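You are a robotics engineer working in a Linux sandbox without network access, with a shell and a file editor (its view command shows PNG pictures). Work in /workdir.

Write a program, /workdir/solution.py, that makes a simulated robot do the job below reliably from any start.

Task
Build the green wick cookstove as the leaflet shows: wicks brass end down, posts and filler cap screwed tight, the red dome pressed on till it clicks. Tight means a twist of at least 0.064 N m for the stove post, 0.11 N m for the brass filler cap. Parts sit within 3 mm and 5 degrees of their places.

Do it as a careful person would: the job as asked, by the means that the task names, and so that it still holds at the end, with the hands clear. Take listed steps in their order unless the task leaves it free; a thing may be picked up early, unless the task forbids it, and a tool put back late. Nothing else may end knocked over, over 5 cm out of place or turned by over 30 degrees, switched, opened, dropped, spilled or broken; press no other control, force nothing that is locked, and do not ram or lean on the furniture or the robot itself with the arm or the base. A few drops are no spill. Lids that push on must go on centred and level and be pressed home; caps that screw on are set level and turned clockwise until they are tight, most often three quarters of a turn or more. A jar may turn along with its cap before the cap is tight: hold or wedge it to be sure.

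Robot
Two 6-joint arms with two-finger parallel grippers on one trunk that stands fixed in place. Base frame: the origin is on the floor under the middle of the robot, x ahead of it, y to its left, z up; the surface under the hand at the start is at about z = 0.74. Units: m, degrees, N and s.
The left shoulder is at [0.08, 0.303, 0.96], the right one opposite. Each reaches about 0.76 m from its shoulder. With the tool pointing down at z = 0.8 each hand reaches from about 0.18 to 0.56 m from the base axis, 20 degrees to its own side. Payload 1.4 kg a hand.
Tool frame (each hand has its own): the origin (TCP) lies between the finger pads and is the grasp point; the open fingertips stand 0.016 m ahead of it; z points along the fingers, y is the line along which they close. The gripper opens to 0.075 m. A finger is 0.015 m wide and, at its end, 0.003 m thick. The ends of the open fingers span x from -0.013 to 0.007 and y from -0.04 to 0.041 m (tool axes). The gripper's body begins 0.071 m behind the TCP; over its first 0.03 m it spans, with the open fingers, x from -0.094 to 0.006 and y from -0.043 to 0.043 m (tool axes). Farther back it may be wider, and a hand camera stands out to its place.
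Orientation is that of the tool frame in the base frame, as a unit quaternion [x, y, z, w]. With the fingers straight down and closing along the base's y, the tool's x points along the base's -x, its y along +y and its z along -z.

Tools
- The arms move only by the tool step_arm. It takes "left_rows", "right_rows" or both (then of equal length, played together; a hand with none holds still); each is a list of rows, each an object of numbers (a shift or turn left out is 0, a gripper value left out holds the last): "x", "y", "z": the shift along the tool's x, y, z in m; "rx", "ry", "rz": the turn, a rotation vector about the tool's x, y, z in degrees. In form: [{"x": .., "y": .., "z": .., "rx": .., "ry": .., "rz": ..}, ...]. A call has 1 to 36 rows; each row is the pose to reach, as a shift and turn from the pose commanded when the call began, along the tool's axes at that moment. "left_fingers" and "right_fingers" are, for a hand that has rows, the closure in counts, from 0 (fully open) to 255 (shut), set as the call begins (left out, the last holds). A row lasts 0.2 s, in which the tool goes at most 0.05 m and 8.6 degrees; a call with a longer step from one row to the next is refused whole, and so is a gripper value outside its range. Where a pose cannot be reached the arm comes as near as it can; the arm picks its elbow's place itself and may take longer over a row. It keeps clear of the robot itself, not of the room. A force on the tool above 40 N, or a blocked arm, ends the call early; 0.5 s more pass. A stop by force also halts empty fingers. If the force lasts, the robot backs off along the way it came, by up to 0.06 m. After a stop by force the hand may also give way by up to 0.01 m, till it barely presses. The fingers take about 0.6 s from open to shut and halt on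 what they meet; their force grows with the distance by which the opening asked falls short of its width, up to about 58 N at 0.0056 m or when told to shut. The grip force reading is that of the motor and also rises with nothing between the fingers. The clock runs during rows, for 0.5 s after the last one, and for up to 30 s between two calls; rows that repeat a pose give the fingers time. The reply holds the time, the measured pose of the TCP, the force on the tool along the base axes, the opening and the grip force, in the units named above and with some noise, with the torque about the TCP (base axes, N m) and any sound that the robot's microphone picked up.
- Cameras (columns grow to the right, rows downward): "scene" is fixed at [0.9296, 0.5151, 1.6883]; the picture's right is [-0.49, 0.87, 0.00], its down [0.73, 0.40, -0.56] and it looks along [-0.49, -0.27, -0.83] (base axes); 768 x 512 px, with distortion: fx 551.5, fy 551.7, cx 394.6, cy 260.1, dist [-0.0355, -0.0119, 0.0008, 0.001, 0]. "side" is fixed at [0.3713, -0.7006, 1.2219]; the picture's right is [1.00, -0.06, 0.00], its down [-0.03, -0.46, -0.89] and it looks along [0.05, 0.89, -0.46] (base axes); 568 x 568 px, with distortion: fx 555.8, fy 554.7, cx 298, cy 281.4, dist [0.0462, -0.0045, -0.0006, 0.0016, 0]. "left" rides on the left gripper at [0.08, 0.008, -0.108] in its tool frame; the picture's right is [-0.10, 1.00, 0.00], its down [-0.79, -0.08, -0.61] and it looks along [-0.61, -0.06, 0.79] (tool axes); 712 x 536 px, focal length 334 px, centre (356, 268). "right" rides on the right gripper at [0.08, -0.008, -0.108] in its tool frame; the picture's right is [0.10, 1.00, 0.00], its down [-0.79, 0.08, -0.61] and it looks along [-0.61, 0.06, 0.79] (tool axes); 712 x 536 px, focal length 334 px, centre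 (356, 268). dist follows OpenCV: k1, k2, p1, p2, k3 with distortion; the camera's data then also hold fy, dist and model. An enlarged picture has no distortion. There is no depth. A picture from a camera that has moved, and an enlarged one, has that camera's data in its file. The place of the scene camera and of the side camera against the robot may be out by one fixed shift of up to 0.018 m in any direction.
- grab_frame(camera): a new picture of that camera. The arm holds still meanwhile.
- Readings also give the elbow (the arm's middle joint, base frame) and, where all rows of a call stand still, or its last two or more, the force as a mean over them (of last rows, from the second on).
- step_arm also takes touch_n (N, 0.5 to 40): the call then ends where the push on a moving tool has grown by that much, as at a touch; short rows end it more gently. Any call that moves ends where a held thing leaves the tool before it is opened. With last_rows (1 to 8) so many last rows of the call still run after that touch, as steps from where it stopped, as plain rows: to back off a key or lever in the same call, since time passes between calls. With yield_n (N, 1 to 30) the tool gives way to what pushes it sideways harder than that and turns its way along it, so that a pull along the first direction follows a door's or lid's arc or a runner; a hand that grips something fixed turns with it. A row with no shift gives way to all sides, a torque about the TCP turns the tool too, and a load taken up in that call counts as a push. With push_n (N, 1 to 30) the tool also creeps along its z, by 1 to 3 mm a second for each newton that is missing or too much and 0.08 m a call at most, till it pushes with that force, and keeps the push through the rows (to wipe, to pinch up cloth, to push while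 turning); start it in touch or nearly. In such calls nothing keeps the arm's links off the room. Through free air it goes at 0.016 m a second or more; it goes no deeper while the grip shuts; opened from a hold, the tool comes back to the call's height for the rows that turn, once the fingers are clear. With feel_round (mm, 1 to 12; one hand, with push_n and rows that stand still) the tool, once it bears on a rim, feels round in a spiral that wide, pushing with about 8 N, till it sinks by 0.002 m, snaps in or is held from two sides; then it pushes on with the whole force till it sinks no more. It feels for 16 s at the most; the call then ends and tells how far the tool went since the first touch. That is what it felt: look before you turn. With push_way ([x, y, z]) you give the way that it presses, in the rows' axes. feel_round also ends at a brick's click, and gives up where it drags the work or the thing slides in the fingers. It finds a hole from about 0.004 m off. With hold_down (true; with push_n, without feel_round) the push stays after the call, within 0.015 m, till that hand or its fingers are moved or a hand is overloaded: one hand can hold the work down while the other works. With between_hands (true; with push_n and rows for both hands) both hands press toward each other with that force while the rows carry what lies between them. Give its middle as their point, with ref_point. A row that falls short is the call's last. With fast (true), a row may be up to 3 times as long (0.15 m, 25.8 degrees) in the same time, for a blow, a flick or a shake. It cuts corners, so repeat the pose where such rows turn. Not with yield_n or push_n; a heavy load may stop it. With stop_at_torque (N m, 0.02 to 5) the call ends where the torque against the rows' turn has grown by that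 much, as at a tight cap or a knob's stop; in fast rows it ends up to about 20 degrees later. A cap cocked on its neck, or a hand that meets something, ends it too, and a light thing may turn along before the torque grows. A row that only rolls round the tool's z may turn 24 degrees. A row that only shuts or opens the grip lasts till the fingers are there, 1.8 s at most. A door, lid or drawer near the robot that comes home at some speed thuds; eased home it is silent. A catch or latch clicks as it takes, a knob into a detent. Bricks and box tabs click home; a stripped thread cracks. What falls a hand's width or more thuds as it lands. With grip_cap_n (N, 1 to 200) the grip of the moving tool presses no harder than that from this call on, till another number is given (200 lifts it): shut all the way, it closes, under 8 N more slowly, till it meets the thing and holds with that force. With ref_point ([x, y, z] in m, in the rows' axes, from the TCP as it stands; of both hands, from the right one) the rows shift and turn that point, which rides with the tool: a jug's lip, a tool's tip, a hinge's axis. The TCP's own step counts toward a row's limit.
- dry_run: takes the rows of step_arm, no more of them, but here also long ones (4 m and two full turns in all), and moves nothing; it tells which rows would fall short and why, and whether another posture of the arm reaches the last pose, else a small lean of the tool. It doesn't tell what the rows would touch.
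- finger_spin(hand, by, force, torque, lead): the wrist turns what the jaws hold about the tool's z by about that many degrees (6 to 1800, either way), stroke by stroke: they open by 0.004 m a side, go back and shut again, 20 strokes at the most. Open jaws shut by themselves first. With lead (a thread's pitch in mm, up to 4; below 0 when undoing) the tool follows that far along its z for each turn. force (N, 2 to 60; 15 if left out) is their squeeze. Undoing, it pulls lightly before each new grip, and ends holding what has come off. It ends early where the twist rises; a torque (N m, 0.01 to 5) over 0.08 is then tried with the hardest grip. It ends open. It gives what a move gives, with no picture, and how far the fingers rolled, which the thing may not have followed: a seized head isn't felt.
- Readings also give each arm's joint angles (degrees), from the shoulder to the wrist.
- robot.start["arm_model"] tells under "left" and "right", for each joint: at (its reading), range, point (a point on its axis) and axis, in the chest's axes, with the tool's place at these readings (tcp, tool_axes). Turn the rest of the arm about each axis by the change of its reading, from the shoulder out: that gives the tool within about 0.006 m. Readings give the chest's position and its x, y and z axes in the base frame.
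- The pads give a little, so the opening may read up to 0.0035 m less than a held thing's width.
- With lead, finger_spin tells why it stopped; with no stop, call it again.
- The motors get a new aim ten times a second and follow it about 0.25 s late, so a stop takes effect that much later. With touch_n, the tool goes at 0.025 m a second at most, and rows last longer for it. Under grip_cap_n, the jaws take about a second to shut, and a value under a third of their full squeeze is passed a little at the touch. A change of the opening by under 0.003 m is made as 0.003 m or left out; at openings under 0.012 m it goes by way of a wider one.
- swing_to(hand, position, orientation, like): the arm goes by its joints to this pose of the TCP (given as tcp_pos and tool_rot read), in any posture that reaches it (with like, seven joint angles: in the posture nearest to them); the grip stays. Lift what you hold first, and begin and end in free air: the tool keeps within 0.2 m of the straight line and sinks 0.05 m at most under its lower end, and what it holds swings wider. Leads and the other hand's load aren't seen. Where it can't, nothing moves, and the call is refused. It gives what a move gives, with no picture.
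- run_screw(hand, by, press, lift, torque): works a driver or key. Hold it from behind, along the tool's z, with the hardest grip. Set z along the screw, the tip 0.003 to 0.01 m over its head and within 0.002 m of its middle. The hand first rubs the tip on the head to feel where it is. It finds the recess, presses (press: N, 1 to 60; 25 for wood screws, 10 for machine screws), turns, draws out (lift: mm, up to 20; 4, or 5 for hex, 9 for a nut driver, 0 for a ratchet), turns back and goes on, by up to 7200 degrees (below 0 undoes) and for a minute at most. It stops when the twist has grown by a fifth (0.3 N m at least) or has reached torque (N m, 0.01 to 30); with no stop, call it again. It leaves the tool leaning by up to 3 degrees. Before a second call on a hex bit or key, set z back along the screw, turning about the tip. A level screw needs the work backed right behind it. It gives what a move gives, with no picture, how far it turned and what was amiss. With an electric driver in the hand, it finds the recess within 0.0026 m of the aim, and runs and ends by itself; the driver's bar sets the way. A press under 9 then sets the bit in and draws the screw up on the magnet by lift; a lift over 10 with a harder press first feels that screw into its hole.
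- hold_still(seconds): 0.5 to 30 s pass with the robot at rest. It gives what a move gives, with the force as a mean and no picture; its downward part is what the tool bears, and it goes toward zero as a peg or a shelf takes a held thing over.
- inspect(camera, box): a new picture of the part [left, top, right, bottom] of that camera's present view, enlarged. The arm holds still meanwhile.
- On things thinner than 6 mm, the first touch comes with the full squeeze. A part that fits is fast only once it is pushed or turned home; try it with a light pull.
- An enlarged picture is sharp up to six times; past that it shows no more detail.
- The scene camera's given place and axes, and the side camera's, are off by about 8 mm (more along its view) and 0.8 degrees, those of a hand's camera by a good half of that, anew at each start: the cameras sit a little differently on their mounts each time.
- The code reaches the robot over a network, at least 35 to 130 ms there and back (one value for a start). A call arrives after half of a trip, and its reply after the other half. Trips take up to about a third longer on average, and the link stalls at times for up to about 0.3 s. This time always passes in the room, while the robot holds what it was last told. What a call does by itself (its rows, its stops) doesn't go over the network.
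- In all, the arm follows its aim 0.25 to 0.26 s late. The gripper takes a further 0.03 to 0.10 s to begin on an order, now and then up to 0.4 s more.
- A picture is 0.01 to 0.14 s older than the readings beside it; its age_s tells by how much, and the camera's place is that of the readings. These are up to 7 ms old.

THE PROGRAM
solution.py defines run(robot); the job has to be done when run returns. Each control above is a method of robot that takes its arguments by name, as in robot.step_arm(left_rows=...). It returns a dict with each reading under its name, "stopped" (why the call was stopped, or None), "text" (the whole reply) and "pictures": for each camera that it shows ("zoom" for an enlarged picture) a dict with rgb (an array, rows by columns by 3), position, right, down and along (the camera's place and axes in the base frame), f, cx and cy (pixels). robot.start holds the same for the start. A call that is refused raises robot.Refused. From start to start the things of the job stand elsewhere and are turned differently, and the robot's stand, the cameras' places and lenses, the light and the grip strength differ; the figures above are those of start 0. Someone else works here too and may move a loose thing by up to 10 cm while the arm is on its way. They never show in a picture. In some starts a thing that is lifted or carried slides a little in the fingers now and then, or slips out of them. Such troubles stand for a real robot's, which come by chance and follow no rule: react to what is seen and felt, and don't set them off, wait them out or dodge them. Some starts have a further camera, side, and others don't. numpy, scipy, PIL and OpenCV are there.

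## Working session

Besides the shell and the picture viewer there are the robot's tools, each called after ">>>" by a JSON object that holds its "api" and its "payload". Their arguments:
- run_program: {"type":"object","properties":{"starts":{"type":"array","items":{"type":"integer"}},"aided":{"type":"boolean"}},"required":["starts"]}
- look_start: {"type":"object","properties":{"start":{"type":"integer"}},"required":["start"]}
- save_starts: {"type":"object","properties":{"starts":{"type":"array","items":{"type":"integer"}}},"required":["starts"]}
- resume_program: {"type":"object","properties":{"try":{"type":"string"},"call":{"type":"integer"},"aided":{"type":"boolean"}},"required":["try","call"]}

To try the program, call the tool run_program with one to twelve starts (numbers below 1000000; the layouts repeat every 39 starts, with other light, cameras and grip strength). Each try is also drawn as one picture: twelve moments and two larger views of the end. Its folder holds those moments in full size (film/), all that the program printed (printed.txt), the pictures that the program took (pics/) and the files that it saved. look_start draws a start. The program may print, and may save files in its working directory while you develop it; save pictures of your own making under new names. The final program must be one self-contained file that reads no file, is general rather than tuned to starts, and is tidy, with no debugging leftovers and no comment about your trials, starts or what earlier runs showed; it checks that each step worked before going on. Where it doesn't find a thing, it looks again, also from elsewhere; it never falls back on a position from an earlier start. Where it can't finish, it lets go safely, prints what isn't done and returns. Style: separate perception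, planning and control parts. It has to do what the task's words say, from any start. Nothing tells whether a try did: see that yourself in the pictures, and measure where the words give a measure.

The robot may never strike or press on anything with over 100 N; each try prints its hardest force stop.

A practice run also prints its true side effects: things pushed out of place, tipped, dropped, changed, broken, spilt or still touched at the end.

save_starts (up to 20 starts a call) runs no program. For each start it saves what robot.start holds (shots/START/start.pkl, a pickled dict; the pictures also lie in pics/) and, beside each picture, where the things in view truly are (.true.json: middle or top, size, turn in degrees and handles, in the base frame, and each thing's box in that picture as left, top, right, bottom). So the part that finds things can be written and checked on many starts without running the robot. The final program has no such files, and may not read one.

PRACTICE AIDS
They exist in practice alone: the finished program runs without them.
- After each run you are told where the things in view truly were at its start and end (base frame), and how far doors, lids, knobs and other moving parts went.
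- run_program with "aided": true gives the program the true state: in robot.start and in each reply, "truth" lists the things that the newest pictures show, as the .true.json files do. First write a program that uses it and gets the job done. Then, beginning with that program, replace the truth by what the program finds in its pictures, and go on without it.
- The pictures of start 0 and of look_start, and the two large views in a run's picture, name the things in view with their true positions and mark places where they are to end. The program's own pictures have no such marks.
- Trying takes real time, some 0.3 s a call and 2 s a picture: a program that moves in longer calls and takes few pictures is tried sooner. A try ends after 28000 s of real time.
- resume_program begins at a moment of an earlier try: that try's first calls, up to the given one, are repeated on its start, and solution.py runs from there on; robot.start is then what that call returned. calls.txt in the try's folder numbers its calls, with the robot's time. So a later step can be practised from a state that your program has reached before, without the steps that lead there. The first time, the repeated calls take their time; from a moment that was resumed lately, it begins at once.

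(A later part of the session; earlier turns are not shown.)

```bash
cd /workdir && cat src/devrec.py src/exp0.py src/exp23.py build.py replay.py mouth.py rep.py
```

```text
import pickle as _pickle, time as _time, traceback as _tb
np.set_printoptions(precision=2, suppress=True, linewidth=220)
U = np.r_[[1e3] * 3, [57.3] * 3]
REC = None
T0 = _time.time()
_DEV = open('dev.txt', 'w')


def dev(*a):
    print(*a, file=_DEV, flush=True)


class Recorder:
    """Development only: logs every call."""
    def __init__(self, robot):
        global REC
        REC = self
        self._r = robot
        self.start = robot.start
        self.Refused = robot.Refused
        self.log = []
        self.n = 0
        self.truth = robot.start.get('truth', [])

    def __getattr__(self, name):
        if name.startswith('_'): raise AttributeError(name)
        f = getattr(self._r, name)
        def call(**kw):
            r = f(**kw)
            self.n += 1
            self.truth = r.get('truth', self.truth)
            self.log.append((name, kw, {k: v for k, v in r.items() if k != 'pictures'},
                             {c: {k: v for k, v in p.items() if k != 'rgb'} for c, p in r.get('pictures', {}).items()}))
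            return r
        return call

    def note(self, tag, data):
        self.log.append(('note', tag, data, None))

    def save(self):
        with open('log.pkl', 'wb') as f:
            _pickle.dump(self.log, f)


def extra(A):
    return [l for l in A.text.split('\n') if not l.startswith(('left_', 'right_', 'chest', 'clock', 'left joints', 'right joints'))]


def debug(tag, *a):
    n = '[%d %.0f %.0f]' % (REC.n, _time.process_time(), _time.time() - T0) if REC else ''
    if tag == 'observe':
        thing, view, fit = a
        t = inv(view.camera) @ thing.pose
        dev(n, 'obs', thing.model.name, 'f%.0f' % view.picture.f, 'score %.2f n%d' % (fit.score, fit.count), offset(t, fit.pose) * U)
        if REC: REC.note('observe', dict(n=REC.n, name=thing.model.name, expect=t, fit=fit.pose, score=fit.score, camera=view.camera, screens=[s[1] for s in view.screens]))
    elif tag == 'fingers':
        dev(n, 'fingers %.2f' % a[2].score, a[2].pose[:3, 3] * 1e3)
    elif tag == 'search':
        dev(n, 'search', a[0].name, ' | '.join('%.2f %.2f (%.0f %.0f)' % (o[0], r[1], *r[2][:2, 3] * 1e3) for o, r in zip(a[1], a[2])))
    elif tag == 'travel':
        if a[2] is None:
            dev(n, 'NO ROUTE', a[0].side, a[0].pose[:3, 3], a[1][:3, 3])
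            if REC: checkpoint('noroute', (a[3], a[0], a[1]), 'nr_')
    elif tag == 'arm':
        A, t = a[1], a[2] if len(a) > 2 else None
        dev(n, a[0], 'w%.1f' % (A.width * 1e3), 'F', A.force, 'T', A.torque, '' if t is None else np.r_[A.pose[:3, 3] - t[:3, 3], rotvec(A.pose[:3, :3] @ t[:3, :3].T)] * U, A.stopped or '', extra(A) or '')
    elif tag == 'rel':
        A, seat = a[1], a[2]; p = A.load.pose
        dev(n, a[0], 'miss', np.r_[p[:3, 3] - seat.pose[:3, 3], p[:2, 2]] * U[:5], 'F', A.force, 'w%.1f' % (A.width * 1e3), (A.stopped or '')[:60], extra(A) or '')
    elif tag == 'checkpoint':
        if REC: checkpoint(a[0], a[1])
    elif tag == 'truth':
        if REC and REC.truth: dev(n, 'truth', [(t['name'], t['centre'], t['yaw'], t['tilt']) for t in REC.truth if 'tank' in t['name'] or a[0].split()[-1] in t['name'] and t['centre'][2] > 0.79 and a[0] != 'wick'])
    else:
        dev(n, tag, *a)


def checkpoint(name, state, stem='ck_'):
    """Development only: saves the program's state, to resume from this call."""
    class P(_pickle.Pickler):
        def persistent_id(self, o):
            if o is REC: return 'robot'
            if isinstance(o, Model): return 'model:' + o.name
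            if isinstance(o, Grip): return 'grip:' + next(m.name for m, g in GRIPS.items() if g is o)
            if isinstance(o, type) and globals().get(o.__name__) is o and o.__module__ == Cell.__module__: return 'class:' + o.__name__
    with open(stem + '%d.pkl' % REC.n, 'wb') as f: P(f).dump((REC.n, state))
    dev('CHECKPOINT', name, REC.n)


def restore(path):
    models = {m.name: m for m in globals().values() if isinstance(m, Model)}
    class Un(_pickle.Unpickler):
        def persistent_load(self, k):
            return REC if k == 'robot' else models[k[6:]] if k[:6] == 'model:' else GRIPS[models[k[5:]]] if k[:5] == 'grip:' else globals()[k[6:]]
    n, state = Un(open(path, 'rb')).load()
    if REC: REC.n = n
    return state
def run(robot):
    robot = Recorder(robot)
    try:
        test(robot)
    except Exception:
        _tb.print_exc(file=__import__('sys').stdout)
    finally:
        robot.save()


def test(robot):
    Job(robot).run()
def test(robot):
    job = Job(robot)
    Job.to_do = lambda self: [INNER, OUTER, POST, SHIELD][len(self.done):]
    Fitter.tighten = lambda *a: None
    Job.arrange = lambda *a: None
    job.run()
import sys,re,os
CORE=[n for n in 'head kin shapes parts vision belief finding room planning staging arm eyes work fitter job'.split() if os.path.exists(f'src/{n}.py')]
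PARTS=dict(kin="Geometry",vision="Perception",room="Planning",arm="Control")
def build(extra=(),core=CORE,strip=False):
    imports=[]; body=[]; head=''
    for n in list(core)+list(extra):
        s=open(f'src/{n}.py').read()
        if n=='head': head=s; continue
        keep=[]
        for l in s.split('\n'):
            if re.match(r'from \w+ import \*',l): continue
            if re.match(r'(import |from \S+ import )',l):
                if l not in imports: imports.append(l)
                continue
            keep.append(l)
        if not extra and strip: keep=[l for l in keep if not l.strip().startswith('debug(')]
        title=PARTS.get(n)
        body.append(('# %s %s\n\n'%(title,'-'*(117-len(title))) if title else '')+'\n'.join(keep).strip('\n'))
    imports.sort(key=lambda l:(l.startswith('from'),l))
    return head+'\n'.join(imports)+'\n\n\n'+'\n\n\n'.join(body)+'\n'
if __name__=='__main__':
    open('solution.py','w').write(build(sys.argv[1:],strip=True)); os.system('python -m py_compile solution.py && wc -l solution.py')
# replay.py RUN : replays a logged run with its own program (RUN/solution.py) and dumps all Eyes.fit inputs to RUN/fits.pkl
import sys,os,glob,json,pickle,re,numpy as np
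from PIL import Image
def load(run,src=None):
    run=os.path.abspath(run); os.makedirs('/tmp/rp',exist_ok=True); os.chdir('/tmp/rp')
    S=type(sys)('sol'); sys.modules['sol']=S
    exec(compile(open(src or run+'/solution.py').read(),src or run+'/solution.py','exec'),S.__dict__)
    log=[l for l in pickle.load(open(run+'/log.pkl','rb')) if l[0]!='note']; files={}
    for f in glob.glob(run+'/pics/*.json'):
        d=json.load(open(f)); files[(tuple(d['position']),tuple(d['along']),d['f'],d['cx'],d['age_s'])]=f.replace('.json','.png')
    class R:
        Refused=KeyboardInterrupt; n=0; last={}
        start=pickle.load(open('/workdir/shots/%s/start.pkl'%re.search(r'start(\d+)',run)[1],'rb')) if not os.path.exists(run+'/start.pkl') else pickle.load(open(run+'/start.pkl','rb'))
        def __getattr__(s,name):
            def call(**kw):
                nm,k,r,p=log[s.n]; s.n+=1; assert nm==name,(s.n,nm,name)
                P={}
                for c,d in p.items():
                    f=files[(tuple(d['position']),tuple(d['along']),d['f'],d['cx'],d['age_s'])]
                    P[c]=dict(d,rgb=np.array(Image.open(f).convert('RGB'))); s.last[id(P[c]['rgb'])]=f
                return dict(r,pictures=P)
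            return call
    return S,R()
if __name__=='__main__':
    run=os.path.abspath(sys.argv[1]); S,r=load(run); S.debug=lambda *a:None; D=[]
    models={id(m.solids):m.name for m in vars(S).values() if isinstance(m,S.Model)}; hs=S.hand_solids
    def hand(w): s=hs(w); models[id(s)]=w; return s
    S.hand_solids=hand; fit0=S.Eyes.fit
    def fit(e,view,thing,more=0.0):
        t,c=e.belief.relative(thing,view.frame); f=fit0(e,view,thing,more)
        D.append(dict(n=r.n,file=r.last[id(view.picture.rgb)],name=thing.model.name,t=t,cov=c+more+S.spread(.3,.1),held=isinstance(thing.parent,S.Tool),
             others=[(models[id(s)],p) for s,p in e.screens(view,thing.model,thing.pose,[thing])],fit=f.pose,score=f.score,count=f.count))
        return f
    S.Eyes.fit=fit
    try: S.Job(r).run()
    except Exception as e: print('ended',repr(e)[:100])
    print(r.n,len(D)); pickle.dump(D,open(run+'/fits.pkl','wb'))
import sys,re,glob
for run in sys.argv[1:]:
    for f in sorted(glob.glob(f'runs/{run}*/dev.txt')):
        print('==',f); line=''
        for l in open(f):
            m=re.match(r'\[(\d+) \d+ \d+\] (.*)',l)
            if not m: continue
            n,r=m.groups()
            if r.startswith('PLAN'): line=n+' '+r[5:]+': '
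            elif r.startswith('drop'):
                v=[float(x) for x in re.findall(r'-?\d+\.?\d*',r.split('w')[0])]
                if v[3]<32: line+=' (%.1f,%.1f,%.1f|%.0f)'%(v[1],v[2],v[3],v[8])
            elif r.startswith('SEATED') or r.startswith('TROUBLE'):
                if 'wick' not in line: print(line,r)
                line=''
import sys,re,glob
# compact report of runs: python rep.py 029 ...
for run in sys.argv[1:]:
    for d in sorted(glob.glob(f'runs/{run}*')):
        print('==',d,open(d+'/printed.txt').read()[-300:].strip()); line=''; scr=''; low={}
        for l in open(d+'/dev.txt'):
            m=re.match(r'\[(\d+) \d+ \d+\] (.*)',l)
            if not m: continue
            n,r=m.groups()
            if r.startswith('PLAN'): line+=' |%s %s'%(n,r[5:].replace('right','R').replace('left','L'))
            elif r.startswith('obs'):
                k=re.match(r'obs (.*) f\d+ score ([\d.-]+) n(\d+)',r)
                if float(k[2])<.5 and int(k[3])>25: line+=' ?%s:%s'%(k[1].split()[-1][:3],k[2][1:])
            elif r.startswith('twists'): scr=scr[-24:]+r[7:]
            elif r.startswith('screwed'): last=r
            elif r.startswith('SEATED'):
                v=re.findall(r'-?\d+\.?\d*',r)
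                line+=' -> %s'%' '.join('%.1f'%float(x) for x in v)+('' if 'True' in r else ' UNSEEN')
                if scr: line+=' '+last+scr; scr=''
                if 'wick' not in r or len(line)>200: print(line); line=''
            elif re.match('TROUBLE|WIDE|TWIST|STOPPED|FOUND|NO R|TOW|STAGE|HOP|SLIP|LYING',r): line+=' [%s %s]'%(n,r[:150].replace('array',''))
        print(line)
```

```bash
cd /workdir && cat mock.py mockall.sh dbg.py ed.py show.py; ls runs/029_start3 | head -40; head -c 600 runs/029_start3/calls.txt
```

```text
# offline kinematic mock: python mock.py START... (perfect perception; prints plans, troubles, collisions)
import sys,os,time,pickle,importlib.util,numpy as np
from build import build
src=build(); S=type(sys)('sol'); sys.modules['sol']=S
OUT=[]; VERB='-v' in sys.argv
def debug(tag,*a):
    if tag in('PLAN','TWIST','TROUBLE','TOW','STAGE','TOWED') or (tag=='travel' and a[2] is None):
        OUT.append((tag,)+a)
        if VERB: print(tag,*(a if tag!='travel' else (a[0].side,a[0].pose[:3,3],a[1][:3,3])),flush=True)
S.debug=debug; S.U=np.r_[[1e3]*3,[57.3]*3]
open('/tmp/mock_%d.py'%os.getpid(),'w').write(src)
exec(compile(src,'/tmp/mock_%d.py'%os.getpid(),'exec'),S.__dict__)
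from sol import *
np.set_printoptions(precision=3,suppress=True,linewidth=200)
M={m.name:m for m in vars(S).values() if isinstance(m,Model)}
L=pickle.load(open('/workdir/v/layouts.pkl','rb'))
class Robot:
    Refused=KeyboardInterrupt
    def __init__(s):
        s.K={k:Kinematics(k) for k in('left','right')}; s.cmd={'left':pose([.3,.34,1.03],tool_axes(0,0)),'right':pose([.274,-.0075,.98],tool_axes(0,0))}
        s.w={k:.075 for k in s.K}; s.now=dict(s.cmd); s.fz=0; s.tz=0; s.job=None; s.seat=None; s.turned={}; s.rows=s.calls=s.pics=0; s.worst=[]
        s.start=s.reply(); s.start['pictures']={k:s.pic(k) for k in s.K}
    def pic(s,k,box=None):
        t=s.now[k]@s.K[k].camera_mount(); f,cx,cy=334,356,268
        if box is not None: z=712/(box[2]-box[0]); f,cx,cy=f*z,(cx-box[0])*z,(cy-box[1])*z
        return dict(rgb=np.zeros((536,712,3),np.uint8),f=f,cx=cx,cy=cy,position=t[:3,3],right=t[:3,0],down=t[:3,1],along=t[:3,2])
    def reply(s,text='',stopped=None):
        r=dict(text=text,stopped=stopped)
        for k,K in s.K.items():
            q=K.inverse(s.now[k])[0]
            r.update({k+'_tcp_pos':s.now[k][:3,3],k+'_joint angles':[-K.sign*q[0],q[1],0,q[2],q[3],90+K.sign*q[4],K.sign*q[5]],k+'_grip_width':s.w[k],k+'_wrist_force':[0,0,s.fz],k+'_ft_torque':[0,0,s.tz]})
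        return r
    def grab_frame(s,camera): s.pics+=1; return dict(pictures={camera:s.pic(camera)})
    def inspect(s,camera,box): s.pics+=1; return dict(pictures={'zoom':s.pic(camera,box)})
    def step_arm(s,**o):
        k='left' if 'left_rows' in o else 'right'; K=s.K[k]; cell=s.job.cell; A=next(a for a in cell.arms if a.side==k); s.calls+=1; s.rows+=len(o[k+'_rows'])+2.5
        if k+'_fingers' in o: s.w[k]=A.grip.thickness if o[k+'_fingers']==255 else .075*(1-o[k+'_fingers']/255)
        c0=last=s.cmd[k]; text=''; stopped=None; s.fz=s.tz=0
        gripped=[] if A.grip is None else [min([t for t in cell.eyes.things if A.grip in [GRIPS.get(t.model)]+HITCHES.get(t.model,[])],key=lambda t:np.linalg.norm(outline(t)-s.now[k][:3,3],axis=1).min())]
        room=cell.room(gripped); B=cell.partner(A); bb=arm_balls(B.kin,s.now[B.side],s.w[B.side])[::3]
        assert 1<=len(o[k+'_rows'])<=36
        for w in o[k+'_rows']:
            t=nudge(c0,np.r_[[w['x'],w['y'],w['z']],np.radians([w['rx'],w['ry'],w['rz']])]); d=offset(last,t)
            assert np.linalg.norm(d[:3])<.05*(3 if o.get('fast') else 1) and np.degrees(np.linalg.norm(d[3:]))<8.6*(3 if o.get('fast') else 1),d
            q,sl=K.inverse(t)
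            if sl<0 or np.any(q<K.LOW-2) or np.any(q>K.HIGH+2): text='out of reach'; OUT.append(('REACH',k,sl,q)); break
            last=t; ab=arm_balls(K,t,s.w[k]); c=room.clearance(ab)
            if c<-0.001: OUT.append(('HIT',k,round(c*1e3,1),t[:3,3]))
            c=(np.linalg.norm(ab[::3,None,:3]-bb[:,:3],axis=2)-ab[::3,3:]-bb[:,3]).min()
            if c<0.01: OUT.append(('ARMS',k,round(c*1e3,1)))
        s.cmd[k]=s.now[k]=last
        if A.load is not None and s.seat is not None:
            aside,h,_=s.seat.miss(last@A.load.local)
            if aside<.004 and h<s.seat.rest: s.fz=(s.seat.rest-h)*1000; s.now[k]=raised(last,s.seat.rest-h); text='snap' if s.fz>4.2 else ''
        if A.load is None and A.grip is not None and gripped[0].model in THREADS:
            p=gripped[0]; s.turned[p]=s.turned.get(p,0)-np.degrees(rotvec(last[:3,:3]@c0[:3,:3].T)[2])
            if s.turned[p]>THREADS[p.model][1]: s.tz=.3; p.local[2,3]=p.seat.local[2,3]
        return s.reply(text,stopped)
def survey(cell):
    l=L[cell.robot.n]; cell.tank=cell.eyes.add(TANK,l['tank'].copy(),STANDING)
    for m in cell.LOOSE: cell.enrol(m,l[m.name].copy())
    cell.surveyed=True
    for a in cell.arms[::-1]: cell.park(a)
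def observe(eyes,views,thing,widely=False):
    n=max(len(visible_edges(v.picture,thing.model.solids,inv(v.camera)@thing.pose,eyes.screens(v,thing.model,thing.pose,[thing]))) for v in views)
    return Fit(thing.pose,score=.8*(n>=15),count=n)
def hunt(cell,model,spots,apart=(),**o):
    for arm in sorted(cell.arms,key=lambda arm:(arm.load is not None,np.linalg.norm(spots[0]-arm.kin.base))):
        if cell.face(arm,spots[0],0.38,lean=20): break
    return standing(next(t for t in apart if t.model is model).pose)
place=Fitter.place
def placing(f,arm,seat):
    f.cell.robot.seat=seat
    try: return place(f,arm,seat)
    finally: f.cell.robot.seat=None
Arm.loaded=lambda a,t,p,f:raised(t,f[2]/1e4)
Cell.survey=survey; Eyes.observe=observe; Cell.hunt=hunt; Fitter.place=placing
def start(i):
    r=Robot(); r.n=i; r.job=j=Job(r); OUT.clear(); return j
def report(i,j,t0):
    r=j.cell.robot; t=j.cell.tank.pose; s=[]
    plans={}
    for o in OUT:
        if o[0]=='PLAN': plans[o[1]]=max(plans.get(o[1],0),o[4]) if o[1]=='wick' else (plans[o[1]]+'/' if o[1] in plans else '')+o[2][0].upper()+str(o[4])
    print('%2d'%i,'done',len(j.done),'tank %.0f %.0f %.0f in %.0f'%(t[0,3]*1e3,t[1,3]*1e3,bearing(t[:3,0]),j.layout.inset(t[None,:2,3])[0]*1e3),
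      'tow',''.join(o[1][0]+str(o[4]) for o in OUT if o[0]=='TOW'),'stage',''.join(o[1].split()[-1][0] for o in OUT if o[0]=='STAGE'),
      'lean',' '.join('%s%s'%(k.split()[0][0] if 'sleeve' in k else k.split()[-1][:2],v) for k,v in plans.items()),
      'twist',' '.join('%d/%d'%(o[3],o[5]) for o in OUT if o[0]=='TWIST'),'calls %d pics %d %.0fs cpu %.0f'%(r.calls,r.pics,r.rows*.2,time.time()-t0),flush=True)
    bad=[o for o in OUT if o[0] in('TROUBLE','HIT','ARMS','REACH')]; seen={}
    for o in bad: seen.setdefault((o[0],str(o[1])),[]).append(o)
    for k,v in seen.items(): print('     ',len(v),'x',*min(v,key=lambda o:o[2] if len(o)>2 else 0),flush=True)
if __name__=='__main__':
    for i in [int(a) for a in sys.argv[1:] if a[0]!='-']:
        t0=time.time(); j=start(i)
        if '-a' in sys.argv: j.assemble=lambda:0
        j.run(); report(i,j,t0)
export OMP_NUM_THREADS=1 OPENBLAS_NUM_THREADS=1
echo "$@" | tr ' ' '\n' | xargs -P2 -I{} sh -c 'python mock.py {} > /tmp/mk_{}.txt 2>&1'
for i in "$@"; do sed 's/Not done.*//' /tmp/mk_$i.txt | tail -8; done
from mock import *
def until(i,tag='travel',n=1):
    """runs the mock till the n-th debug of that tag"""
    j=start(i); c=[0]
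    class Stop(Exception): pass
    def hook(t,*a):
        debug0(t,*a)
        if t==tag and (t!='travel' or a[2] is None):
            c[0]+=1
            if c[0]>=n: raise Stop(a)
    S.debug=hook
    try: j.run()
    except Stop as e: return j,e.args[0]
    finally: S.debug=debug0
debug0=S.debug
def sub(f,a,b,n=1):
    f='/workdir/src/'+f+'.py'; s=open(f).read(); assert s.count(a)>=1,(f,a); open(f,'w').write(s.replace(a,b) if n==0 else s.replace(a,b,n))
def swap(f,start,end,new):
    """replaces from the line starting with `start` up to (not including) the one starting with `end`"""
    f='/workdir/src/'+f+'.py'; s=open(f).read(); i=s.index(start); j=len(s) if end is None else s.index(end,i+len(start)); open(f,'w').write(s[:i]+new+s[j:])
# show.py RUN n1 n2 ... : draws the fits of the pictures of the looks that ended at these calls
from dv import *
from parts import *
import parts
M={m.name:m for m in vars(parts).values() if isinstance(m,Model)}
run=sys.argv[1]; log=pickle.load(open(run+'/log.pkl','rb')); files={}
for f in glob.glob(run+'/pics/*.json'):
    d=json.load(open(f)); files[(tuple(d['position']),tuple(d['along']),d['f'],d['cx'],d['age_s'])]=f.replace('.json','.png')
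O=[]; last={}
for n,k,r,p in log:
    if p:
        d=list(p.values())[0]; last[k['camera']]=(d,files.get((tuple(d['position']),tuple(d['along']),d['f'],d['cx'],d['age_s'])))
    if n=='note' and k=='observe': O.append(dict(r,file=min(last.values(),key=lambda x:np.linalg.norm(x[0]['position']-r['camera'][:3,3]))[1]))
ims=[]
for n in sys.argv[2:]:
    A=[o for o in O if o['n']==int(n)]
    for f in sorted({o['file'] for o in A}):
        L=[o for o in A if o['file']==f]; p=Picture(loadpic(f))
        ims.append(draw(p,[visible_edges(p,M[o['name']].solids,o['fit'],[(M[u['name']].solids,u['fit']) for u in L if u is not o],gap=5) for o in L],1))
        print(n,f,[(o['name'],round(float(o['score']),2)) for o in L])
w=min(2,len(ims)); ims+=[0*ims[0]]*(-len(ims)%w)
Image.fromarray(np.vstack([np.hstack(ims[i:i+w]) for i in range(0,len(ims),w)])).save('v/m.png')
calls.txt
ck_103.pkl
ck_142.pkl
ck_236.pkl
ck_271.pkl
ck_299.pkl
ck_30.pkl
ck_328.pkl
ck_359.pkl
ck_388.pkl
ck_423.pkl
ck_454.pkl
ck_482.pkl
ck_519.pkl
ck_548.pkl
ck_581.pkl
ck_731.pkl
ck_845.pkl
ck_953.pkl
ck_996.pkl
dev.txt
film
film.png
fits.pkl
log.pkl
pics
printed.txt
solution.py
1 1.4 s step_arm
2 1.4 s grab_frame
3 2.6 s step_arm
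4 2.6 s grab_frame
5 5.0 s step_arm
6 6.6 s step_arm
7 6.6 s grab_frame
8 7.8 s step_arm
9 7.8 s grab_frame
10 9.8 s step_arm
11 9.8 s grab_frame
12 20.4 s step_arm
13 20.4 s grab_frame
14 24.7 s step_arm
15 24.7 s grab_frame
16 26.7 s step_arm
17 26.7 s grab_frame
18 29.5 s step_arm
19 29.5 s grab_frame
20 33.3 s step_arm
21 37.1 s step_arm
22 37.1 s grab_frame
23 39.6 s step_arm
24 41.0 s step_arm
25 41.0 s grab_frame
26 42.6 s step_arm
27 42.7 s grab_frame
28 45.1 s step_arm
29 46.5 s step_arm
30 46.5 s grab_frame
31 75.1 s step_arm
32 78
```

```bash
cd /workdir && python mouth.py 032 029_start3 027 | cut -c1-900; awk '/PLAN post/{p=1} p' runs/032_start12/dev.txt | cut -c1-190 | head -70
```

```text
== runs/032_start12/dev.txt
31 inner sleeve left 0.46 28 30:  (-1.1,0.3,28.7|-0) (-0.4,-0.2,27.6|-1) (-0.3,0.1,25.3|-0) (-0.8,-0.4,7.5|1) (-0.2,0.2,-0.5|1) (0.7,-0.9,0.3|-0) (0.6,-0.5,-1.7|-1) (0.5,-0.8,-1.7|-0) (0.9,0.0,-1.9|2) (0.7,-0.3,-2.3|8) SEATED inner sleeve True [ 0.84 -0.34  0.61]
68 outer sleeve left 1.3 32 30:  (0.3,0.5,31.0|-0) (-0.3,-0.3,28.0|-0) (-0.3,0.2,24.5|-1) (0.9,0.8,9.4|-1) (1.4,0.2,-0.3|-1) (1.2,-0.5,0.8|-2) (0.6,-0.0,-0.7|-0) (0.6,0.3,-1.6|4) SEATED outer sleeve True [ 0.59 -0.47  0.27]
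106 post left 3.01 44 -42:  (-6.1,4.4,27.9|-1) (-2.4,1.1,23.2|-1) (-2.8,1.1,18.2|-1) (-0.9,-1.0,16.5|-1) (0.3,-1.4,14.8|-1) (0.2,-0.7,11.8|0) (0.3,-0.5,9.1|-0) (2.3,-0.9,6.9|4) (4.7,-1.0,8.6|3) (1.4,-2.7,8.0|4) (0.5,-0.8,7.6|-2) (0.6,-0.6,6.6|4) (3.4,-0.8,6.5|2) (4.5,-0.9,6.7|-0) (4.2,-1.1,5.8|8) SEATED post False [0. 0. 0.]
 TROUBLE the post is not where it should be
== runs/032_start6/dev.txt
30 inner sleeve left 0.58 28 40:  (-0.5,0.1,27.3|-0) (-1.1,-0.5,13.6|0) (-0.8,1.0,-0.1|-0) (-0.8,0.3,-1.2|0) (0.9,-0.7,-1.5|3) SEATED inner sleeve True [1.2  0.01 0.43]
66 outer sleeve left 1.51 36 30:  (-0.6,0.9,30.0|-1) (0.7,0.4,28.2|-0) (0.4,-1.0,26.4|-1) (0.8,-0.5,9.8|-1) (0.2,1.0,-0.2|3) SEATED outer sleeve True [ 1.03 -0.31  0.38]
98 post left 1.4 36 -59:  (-1.8,0.2,31.6|-0) (-0.5,0.8,24.8|0) (-0.0,0.6,17.8|1) (-1.7,-0.2,13.1|1) (-1.7,0.2,9.6|-4) (-0.4,0.5,9.3|2) (-0.2,-0.0,8.7|-0) (0.8,0.1,7.0|7) (0.5,0.2,9.1|10) (-0.8,0.9,9.0|10) (-0.2,0.7,9.1|10) (-0.6,-0.5,8.5|11) (-0.9,-0.7,8.6|9) (1.5,2.9,8.2|4) (2.8,-0.2,20.5|-1) (0.2,0.5,19.3|-2) (0.4,0.1,17.8|-0) (-1.6,0.6,11.6|-1) (-0.7,0.5,10.5|-2) (-1.1,0.4,8.1|-0) (0.9,-0.2,5.9|7) (0.4,-0.6,5.3|6) (0.5,-0.2,5.0|4) (-0.2,0.7,5.8|6) (-0.2,0.4,5.6|3) (-0.6,1.0,5.1|2) SEATED post True [ 0.26 -0.39  0.14]
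169 heat shield left 2.32 40 0:  (-1.0,0.6,28.2|-1) (0.0,-0.6,19.5|-1) (0.1,0.0,13.0|-2) (-1.2,0.5,11.1|-2) (-0.5,0.8,7.2|-1) (0.6,-0.9,4.1|-2) (0.8,-0.6,2.8|-2) (1.1,-0.6,0.7|-1) (2.0,0.6,0.0|2) SEATED heat shield True [ 1.59 -0.85  0.55]
== runs/029_start3/dev.txt
30 red dome left 0.56 20 -40:  (1.6,-1.1,21.0|-0) (0.6,-0.2,11.4|0) (0.4,-0.8,6.6|0) (-1.6,-0.9,2.5|-1) (0.6,-0.4,2.5|-0) (0.3,0.3,0.9|-0) (0.2,-0.1,-0.0|4) SEATED red dome True [0.59 0.13 0.92]
59 filler cap left 0.4 16 -30:  (-0.4,0.5,21.7|1) (-0.1,0.9,11.5|0) (0.1,-0.3,6.8|0) (-1.4,-2.2,2.7|-0) (-1.0,-1.3,1.6|2) (-1.3,-1.0,1.0|6) SEATED filler cap True [1.51 0.51 0.97]
103 red dome left 2.39 24 10:  (-1.7,0.8,29.4|-0) (-2.5,0.1,18.0|-0) (-1.6,0.9,17.6|-1) (-0.2,-0.3,15.4|0) (0.4,0.2,12.1|-0) (2.2,-1.3,11.4|-1) (0.3,-0.1,8.8|1) (0.5,0.2,8.2|1) (-0.2,-0.7,6.0|1) (-0.5,-1.4,2.6|-0) (0.1,-0.7,1.4|2) (0.2,-0.7,0.9|7) SEATED red dome True [0.22 0.04 0.74]
142 filler cap left 0.75 20 40:  (1.5,-2.1,24.6|0) (0.2,0.0,18.0|1) (0.6,-0.1,16.8|0) (0.7,-0.7,14.2|-1) (1.1,-1.0,12.7|0) (0.4,-0.5,12.0|0) (0.4,0.3,10.3|0) (0.5,0.4,8.2|1) (0.5,0.1,4.3|6) SEATED filler cap True [ 0.94 -0.06  0.17]
 SEATED filler cap True [0.19 0.3  0.06]
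482 inner sleeve left 0.09 16 30:  TROUBLE the inner sleeve is not where it should be
489 inner sleeve left 0.12 20 20:  (1.8,-0.8,30.2|-2) (0.1,0.9,26.3|0) (-0.2,-1.0,11.4|-0) (-0.0,-0.2,1.1|0) (0.1,-0.3,-0.4|3) SEATED inner sleeve True [0.91 0.07 0.42]
519 flame spreader left 0.15 16 -10:  (-0.8,0.5,26.4|-0) (0.7,1.1,20.8|1) (0.3,0.6,14.4|-0) (-0.4,-0.2,12.1|0) (-0.1,0.3,8.9|0) (-0.5,-0.6,7.3|0) (-0.2,-0.0,4.2|-0) (1.2,-0.9,1.5|-1) (0.6,-1.0,-0.8|4) SEATED flame spreader True [ 0.1  -0.28  0.07]
548 outer sleeve left 2.27 40 10:  (-0.6,0.3,29.4|-1) (-0.2,1.4,27.8|-1) (0.5,0.1,26.2|-1) (1.0,-0.2,10.8|-1) (0.0,-0.7,-0.4|6) SEATED outer sleeve True [ 0.22 -0.38  0.15]
581 post right 0.95 32 14:  (-2.2,-1.0,29.8|0) (-3.0,-1.1,24.0|-0) (-0.8,0.6,18.9|-1) (0.8,1.2,18.3|-0) (2.7,1.3,17.1|-0) (-0.3,-1.1,13.1|0) (-0.8,-1.1,12.1|0) (-0.4,-0.3,9.8|-1) (0.5,0.0,8.4|-2) (0.9,-0.5,1.6|2) (0.7,0.2,1.1|2) (0.1,1.5,0.3|1) SEATED post True [ 0.28 -0.46  0.16]
 SEATED post True [ 0.52 -0.6   0.38]
731 post right 0.51 24 25:  (1.0,-1.0,22.8|-0) (-0.2,-0.6,18.5|-1) (1.5,-1.1,15.4|-0) (0.2,-1.1,12.9|0) (-0.3,0.7,13.8|-2) (0.3,1.3,13.9|2) (0.1,0.9,12.9|-1) (0.1,-0.3,10.2|3) (0.3,0.2,10.6|-1) (-0.5,0.1,7.4|0) (0.4,-0.1,2.8|4) SEATED post True [ 0.24 -0.08  0.1 ]
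 SEATED post True [ 0.41 -0.73  0.2 ]
845 post right 0.06 16 24:  (-0.1,-0.2,23.4|0) (-0.1,-0.6,18.2|0) (0.3,-0.6,16.5|-0) (0.1,-0.5,14.2|-1) (-0.3,-0.7,11.7|-1) (0.1,-0.6,10.7|4) (1.1,0.1,7.1|-1) (-0.2,0.9,2.9|4) SEATED post True [ 0.22 -0.5   0.05]
 SEATED post True [ 0.4  -0.4   0.13]
953 heat shield left 0.83 28 20:  TROUBLE the heat shield slipped out of the fingers
966 heat shield left 0.82 28 20:  (1.1,-1.2,30.3|-2) (0.3,0.1,17.0|-1) (0.2,0.4,11.9|-3) (0.7,1.2,11.1|-2) (0.4,0.2,7.9|-1) (1.2,-1.0,6.6|-2) (-0.6,0.1,2.4|-1) (-0.3,-0.7,-0.2|1) SEATED heat shield True [ 0.91 -0.64  0.24]
996 pot ring right 1.65 36 35:  (-0.2,-1.0,26.2|-3) (0.1,-0.2,21.5|-2) (0.3,0.3,20.8|-4) (0.3,-0.2,17.3|-1) (0.3,0.3,12.1|-1) (0.4,0.6,10.4|-4) (-0.2,-0.1,0.5|-2) (-0.3,0.3,-0.7|-3) (-0.2,0.3,-1.1|2) SEATED pot ring True [ 0.47 -0.66  0.12]
== runs/027_start0/dev.txt
31 red dome right 0.65 16 50:  (-0.1,1.3,11.7|1) (-0.1,0.6,6.9|0) (-0.3,0.3,4.0|1) (-0.4,-0.6,2.3|0) (-0.1,0.1,0.1|0) (-0.1,0.1,-2.2|8) SEATED red dome True [ 0.45 -0.72  0.36]
58 filler cap left 0.38 16 -40:  (0.2,0.1,12.7|1) (-0.9,-0.5,6.5|1) (0.5,-0.8,3.0|1) (0.1,-0.4,0.9|0) (0.6,-0.3,-0.4|7) SEATED filler cap True [0.52 0.02 0.53]
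100 post left 0.87 32 -65:  (0.2,0.5,25.2|-0) (-0.2,0.4,19.2|-1) (-0.2,0.1,18.0|-1) (-0.9,-0.1,15.4|0) (-0.4,-0.5,10.8|0) (-0.1,-0.2,9.5|-1) (-0.1,-0.8,7.3|-1) (-0.2,-0.6,2.6|4) SEATED post True [ 0.31 -0.28  0.08]
134 post right 0.25 24 24:  (0.3,-1.0,21.8|-0) (0.8,0.2,19.6|0) (0.3,0.1,16.0|0) (-0.0,0.4,13.3|0) (0.5,-0.5,10.6|1) (0.0,0.1,9.0|-2) (0.4,0.1,2.3|0) (0.2,0.6,1.8|3) SEATED post True [ 0.49 -1.19  0.08]
167 post right 0.04 16 34:  (0.4,0.4,25.1|-0) (0.2,-1.4,18.5|-1) (0.8,-0.9,16.8|-1) (0.0,0.1,12.2|-1) (1.3,0.9,11.2|-0) (-0.4,0.0,8.2|-1) (-0.0,0.3,2.4|2) (-0.1,-0.0,2.1|4) SEATED post True [ 0.94 -1.39  2.04]
197 heat shield left 0.29 24 20:  (0.2,-0.5,19.5|-2) (1.3,-0.2,12.9|-2) (0.7,0.5,10.5|-2) (-0.3,0.4,7.6|-2) (-0.3,0.4,5.2|-1) (-0.2,0.2,3.6|-1) (-0.6,0.2,1.0|-2) (0.2,-0.5,0.5|-1) (0.3,-1.2,-0.6|-0) (1.2,-1.0,-1.3|4) SEATED heat shield True [ 1.28 -0.44  0.17]
232 pot ring right 0.49 20 1:  (-2.4,-1.5,23.1|-2) (-0.6,-1.1,20.8|-1) (-0.6,-1.1,17.8|-1) (0.2,-0.8,15.7|-2) (0.1,0.1,13.9|-3) (-0.3,0.0,9.9|-2) (0.8,-0.5,0.0|-2) (0.9,0.5,-0.9|-2) (0.9,0.8,-1.0|2) SEATED pot ring True [ 1.35 -0.73  0.13]
== runs/027_start21/dev.txt
30 flame spreader left 0.31 24 -20:  (-0.2,-0.1,12.0|1) (-0.3,-0.6,6.5|-1) (-1.5,-0.4,2.3|-1) (-0.6,-0.9,0.8|0) (0.9,0.3,0.1|1) (1.0,0.4,-0.4|7) SEATED flame spreader True [0.36 0.19 0.89]
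79 post right 0.73 28 16:  (-0.2,-2.4,20.5|0) (0.3,0.5,21.9|-2) (0.8,1.1,20.7|-0) (-0.9,-0.5,15.1|-1) (-0.5,0.1,14.7|-1) (-0.4,-0.5,12.3|0) (-0.4,-0.6,11.4|6) (1.7,1.1,9.1|-0) (0.6,0.1,3.0|5) SEATED post True [0.31 0.51 0.1 ]
116 post left 0.08 20 -28:  (-0.8,0.8,23.6|-0) (0.4,0.6,20.7|0) (-1.0,0.3,16.4|-1) (-0.4,-0.1,13.9|-1) (0.4,0.9,11.6|-0) (-0.0,0.0,9.5|-1) (-0.2,0.0,7.2|-1) (0.4,0.4,3.6|-1) (-0.1,-0.5,2.2|3) SEATED post True [ 0.44 -0.31  0.07]
149 post left 2.13 40 -34:  (-1.5,2.8,25.0|-0) (0.2,1.1,22.2|-0) (-0.6,1.0,21.0|-1) (-0.5,0.7,16.7|-0) (0.9,-0.3,16.7|-1) (-0.3,0.1,13.1|-1) (0.1,-0.1,10.1|-0) (-0.0,-0.3,8.3|-0) (-0.2,0.5,2.9|2) (-0.2,0.4,2.7|5) SEATED post True [ 0.36 -0.13  0.01]
184 post right 0.6 28 26:  (-0.8,-1.6,23.0|-1) (0.5,-0.0,18.1|0) (1.0,0.4,17.5|-2) (0.3,-0.4,14.6|-0) (-0.3,-0.1,11.1|1) (1.1,2.0,10.6|-1) (1.5,1.9,10.5|6) (3.4,1.5,11.6|2) (2.5,2.0,11.2|3) (2.5,2.4,11.0|9) (2.5,2.8,11.1|4) (2.5,2.3,10.9|3) (1.1,2.9,11.0|4) (1.1,2.1,11.3|5) (-1.8,1.5,10.8|3) (-6.5,-4.9,15.6|-0) (-2.3,-0.4,13.3|-1) (-1.1,0.1,14.6|-1) (-0.5,-0.4,11.7|-3) (0.1,0.0,10.4|-1) (0.8,0.1,6.5|-0) (0.3,0.8,2.7|4) SEATED post True [ 0.35 -0.04  0.04]
245 heat shield left 3.44 48 20:  (-1.8,0.2,11.2|-1) (-0.8,0.3,7.2|-1) (-0.6,0.0,5.2|-1) (-0.5,0.6,1.5|-2) (2.8,0.6,1.3|-0) (1.3,-0.4,0.7|-2) (1.2,-0.6,0.7|2) (1.0,-0.9,-0.2|1) (1.9,-0.9,-0.8|3) SEATED heat shield True [0.67 0.13 0.47]
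280 heat shield left 1.34 36 -10:  TROUBLE the fingers missed the heat shield
293 heat shield left 1.33 36 -10:  TROUBLE the fingers missed the heat shield
307 heat shield left 1.46 36 -20:  TROUBLE the fingers missed the heat shield
324 heat shield left 1.6 36 -20:  (1.4,0.1,21.3|-2) (0.0,0.4,13.0|-3) (1.5,1.1,9.3|-3) (1.0,-0.6,8.8|-2) (-0.2,-0.1,5.2|-1) (-0.5,-0.7,4.3|1) (1.2,-1.1,3.9|4) (2.0,0.4,4.5|1) (5.4,-1.6,4.5|6) (5.3,-1.8,4.7|2) (4.2,-2.7,4.6|0) (4.4,-1.3,4.3|3) (2.6,-1.4,4.8|2) (2.1,-2.4,4.9|0) (2.3,-1.9,4.6|4) (-8.4,3.4,10.5|-2) (-3.6,1.4,8.7|-2) (-1.6,-0.5,8.7|-2) (-0.9,0.1,7.1|-2) (0.3,-0.5,5.6|-1) (1.4,-0.6,4.3|1) (1.6,0.3,4.7|2) (1.6,0.1,4.8|1) (2.2,-0.9,4.1|2) (3.0,-1.3,4.2|-1) (3.3,-0.9,3.8|6) (2.0,0.3,4.8|4) (1.6,-0.5,5.0|0) (2.5,-1.1,4.6|5) (-5.5,1.3,12.4|-2) (-2.4,0.7,9.8|-2) (-0.8,0.7,7.4|-2) (-0.3,0.4,6.5|-2) (1.1,-0.9,4.0|0) (2.8,-2.3,3.9|2) (2.1,-0.6,4.6|2) (1.9,-0.6,4.5|-2) (2.1,-0.5,4.3|3) (1.6,-2.0,4.3|2) (2.1,-1.2,4.3|-0) (2.9,-1.5,4.1|3) (2.5,-1.1,4.3|0) (2.5,-0.8,4.0|3) TROUBLE the heat shield does not go into its place
 (0.9,0.6,18.8|-3) (-0.0,0.2,12.7|-1) (0.8,0.8,9.8|-2) (0.5,-0.4,6.7|-2) (0.6,1.5,5.0|-1) (2.0,-0.7,4.4|1) (3.5,-0.7,4.2|3) (3.3,-0.1,4.5|2) (2.8,-0.9,4.7|2) (2.8,-0.8,4.7|-1) (3.1,-1.1,4.1|3) (1.9,-0.9,4.7|3) (1.8,-0.9,4.8|2) (-6.8,2.5,14.4|-0) (-2.0,0.1,12.6|-1) (-1.2,-0.1,10.2|-1) (-0.8,-0.8,7.8|-1) (-0.2,-0.2,4.8|-2) (2.7,-0.2,4.3|0) (2.4,-2.0,4.0|2) (5.0,-1.3,3.5|3) (3.0,-1.6,4.8|3) (2.5,-1.7,4.9|2) (3.4,-1.6,4.5|2) (2.9,-2.5,4.7|4) (1.2,-0.6,5.0|1) (1.5,-0.5,4.7|5) (1.4,-1.1,4.7|5) (-8.7,6.0,10.2|-2) (-1.2,2.8,8.6|-2) (0.3,1.5,8.4|-2) (-0.3,0.4,6.5|-2) (0.3,-0.0,4.1|-2) (0.7,0.4,1.9|-1) (0.6,1.0,-0.3|-2) (0.8,-0.3,-1.2|1) SEATED heat shield True [ 1.4  -1.63  0.27]
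507 red dome right 0.49 20 20:  (0.6,0.3,12.1|0) (-0.4,-0.6,6.1|0) (-0.6,-0.8,3.2|-0) (-0.2,0.1,1.0|-0) (0.3,-0.8,-0.5|5) SEATED red dome True [0.91 0.03 0.33]
 TROUBLE the pot ring is not where it should be
558 pot ring right 4.03 48 15:  (0.1,-0.0,11.9|-2) (-0.3,-0.1,5.4|-3) (-0.4,-0.1,4.2|-3) (2.1,0.3,3.2|-4) (0.9,-0.1,-0.2|-0) (0.7,0.5,-0.5|3) SEATED pot ring True [0.79 0.09 0.34]
588 pot ring right 4.78 44 -30:  (-1.3,-5.3,20.7|-1) (-0.4,-1.9,19.2|-4) (-0.5,-0.8,15.3|-4) (0.5,0.1,13.0|-2) (-0.5,-0.0,10.7|-3) (0.6,1.1,0.7|-2) (-0.4,2.0,0.3|-4) (-0.6,1.6,0.5|-4) (-0.0,0.8,-0.2|-1) (0.4,1.4,0.5|2) SEATED pot ring True [ 1.01 -0.02  0.04]
[106 53 253] PLAN post left 3.01 44 -42
[109 53 265] obs post block f752 score 0.83 n137 [-3.52 -2.8   1.67 -0.61  0.66  0.23]
[109 53 265] obs post f752 score 0.89 n128 [-3.83 -1.77  3.36 -0.66  1.22  0.04]
[112 53 268] obs post f745 score 0.80 n141 [ 1.92  0.61  2.04 -0.06  0.15  0.11]
[115 53 272] at grip w26.2 F [ 1.7 -0.2  0. ] T [0.03 0.01 0.02] [ 0.49  0.03  1.21 -0.33 -0.01  0.02]  
[116 53 275] gripped w12.2 F [0.  0.7 1.1] T [ 0.04  0.04 -0.01] [ 0.42 -0.24  0.22 -0.28 -0.06 -0.04]  
[118 54 280] obs post f488 score 0.97 n87 [ 0.7   2.89 -0.27  0.96 -0.29 -0.01]
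[118 54 280] held [ 1.2   3.52 -0.41  1.12 -0.52  0.03]
[123 55 298] obs tank f334 score 0.00 n0 [0. 0. 0. 0. 0. 0.]
[123 55 298] obs tank f517 score 0.74 n302 [-0.46 -0.63 -0.67 -0.05  0.17  0.59]
[123 55 298] obs post f334 score 0.82 n58 [-0.43 -0.49  0.07 -0.12  0.04 -0.01]
[123 55 298] obs post f517 score 0.86 n52 [11.39  6.05 -7.36  0.07 -0.16  0.58]
[124 55 300] drop 19.5 miss [-6.08  4.36 27.93  0.73 -0.13] F [ 3.3 -1.1 -0.8] w12.2  
[125 55 301] drop 4.2 miss [-2.43  1.06 23.18  0.44 -0.01] F [ 2.9 -0.6 -0.9] w12.2  
[126 55 302] drop 4.5 miss [-2.81  1.07 18.22  0.59 -0.07] F [ 3.3 -1.6 -1.1] w12.2  
[129 56 308] obs tank f493 score 0.00 n0 [0. 0. 0. 0. 0. 0.]
[129 56 308] obs tank f877 score 0.62 n190 [ 0.06  0.17  0.38  0.1   0.04 -0.01]
[129 56 308] obs post f493 score 0.95 n36 [-0.51 -0.93  0.26  0.13 -0.05  0.02]
[129 56 308] obs post f877 score 0.90 n86 [-0.66 -3.13  1.29 -0.38 -0.51 -0.07]
[130 56 310] drop 2.4 miss [-0.87 -1.04 16.5   0.61  0.08] F [ 2.9 -1.6 -1.1] w12.2  
[131 56 311] drop 2.4 miss [ 0.26 -1.38 14.84  0.11  0.29] F [ 4.1 -1.1 -0.7] w12.2  
[132 56 313] drop 2.4 miss [ 0.23 -0.72 11.8   0.22  0.32] F [ 4.7 -0.8  0.4] w12.2  
[133 56 314] drop 2.4 miss [ 0.27 -0.53  9.14  0.21  0.32] F [ 3.3 -1.7 -0.5] w12.2  
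[134 56 316] drop 7.5 miss [ 2.3  -0.92  6.89 -0.26  0.52] F [ 0.  -1.5  4. ] w12.2  
[137 57 322] obs tank f495 score 0.00 n0 [0. 0. 0. 0. 0. 0.]
[137 57 322] obs tank f927 score 0.60 n174 [-0.03  0.16  0.06  0.03  0.01 -0.  ]
[137 57 322] obs post f495 score 0.94 n21 [-0.01 -0.48  0.02  0.07 -0.14  0.01]
[137 57 322] obs post f927 score 0.90 n87 [-1.95 -2.5   0.37 -0.14 -0.24 -0.09]
[138 57 327] drop 0.0 miss [ 4.74 -0.97  8.57 -0.54  0.18] F [ 3.8 -1.4  3.2] w12.2  
[139 57 330] drop 0.4 miss [ 1.4  -2.73  7.96  0.05  0.63] F [ 1.9 -0.4  3.7] w12.2  
[140 57 333] drop 0.0 miss [ 0.48 -0.75  7.63  0.07  0.4 ] F [-2.   1.3 -1.5] w12.2  
[141 57 336] drop 6.0 miss [ 0.55 -0.59  6.63  0.02  0.27] F [-0.2  0.2  3.7] w12.2  
[144 57 343] obs tank f496 score 0.00 n0 [0. 0. 0. 0. 0. 0.]
[144 57 343] obs tank f927 score 0.61 n176 [-0.07  0.19 -0.02  0.03  0.01 -0.  ]
[144 58 343] obs post f496 score 0.94 n19 [ 0.38 -0.04 -0.02  0.07 -0.22  0.  ]
[144 58 343] obs post f927 score 0.91 n82 [ 1.5  -1.26 -0.5  -0.04 -0.27  0.08]
[145 58 347] drop 0.0 miss [ 3.39 -0.81  6.49 -0.24  0.36] F [-0.8  1.4  1.8] w12.2  
[146 58 351] drop 0.4 miss [ 4.46 -0.9   6.71 -0.49  0.47] F [-1.8  0.4 -0.1] w12.2  
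[147 58 353] drop 5.1 miss [ 4.25 -1.15  5.83 -0.59  0.22] F [ 1.6 -0.8  7.5] w12.2  
[152 58 362] obs tank f720 score 0.00 n0 [0. 0. 0. 0. 0. 0.]
[152 58 362] obs tank f951 score 0.68 n167 [-0.19 -0.17  0.11 -0.02  0.04  0.  ]
[152 59 362] obs post f720 score 0.04 n112 [-1.35  1.61 -1.7   1.97 -1.24 -0.44]
[152 59 362] obs post f951 score 0.16 n133 [ 2.37 -0.11 -0.9   1.25 -1.21  1.23]
[156 59 370] obs tank f436 score 0.63 n88 [-6.15 -0.19  0.23 -0.17  0.1   0.6 ]
[156 59 370] obs tank f627 score 0.75 n357 [ 0.82 -0.18 -0.09 -0.04  0.03 -0.03]
[156 60 370] obs post f436 score 0.04 n53 [ 6.31 -0.94 -1.19 -1.31  0.86  0.67]
[156 60 370] obs post f627 score 0.19 n94 [-0.6   0.12 -0.57  0.33 -0.42  0.03]
[156 60 370] SEATED post False [0. 0. 0.]
[156 60 370] TROUBLE the post is not where it should be
```

```bash
cd /workdir && python show.py runs/032_start12 123 129
```

```text
123 runs/032_start12/pics/143_left.png [('tank', 0.0), ('post', 0.82)]
123 runs/032_start12/pics/144_zoom.png [('tank', 0.74), ('post', 0.86)]
129 runs/032_start12/pics/149_zoom.png [('tank', 0.0), ('post', 0.95)]
129 runs/032_start12/pics/150_zoom.png [('tank', 0.62), ('post', 0.9)]
```

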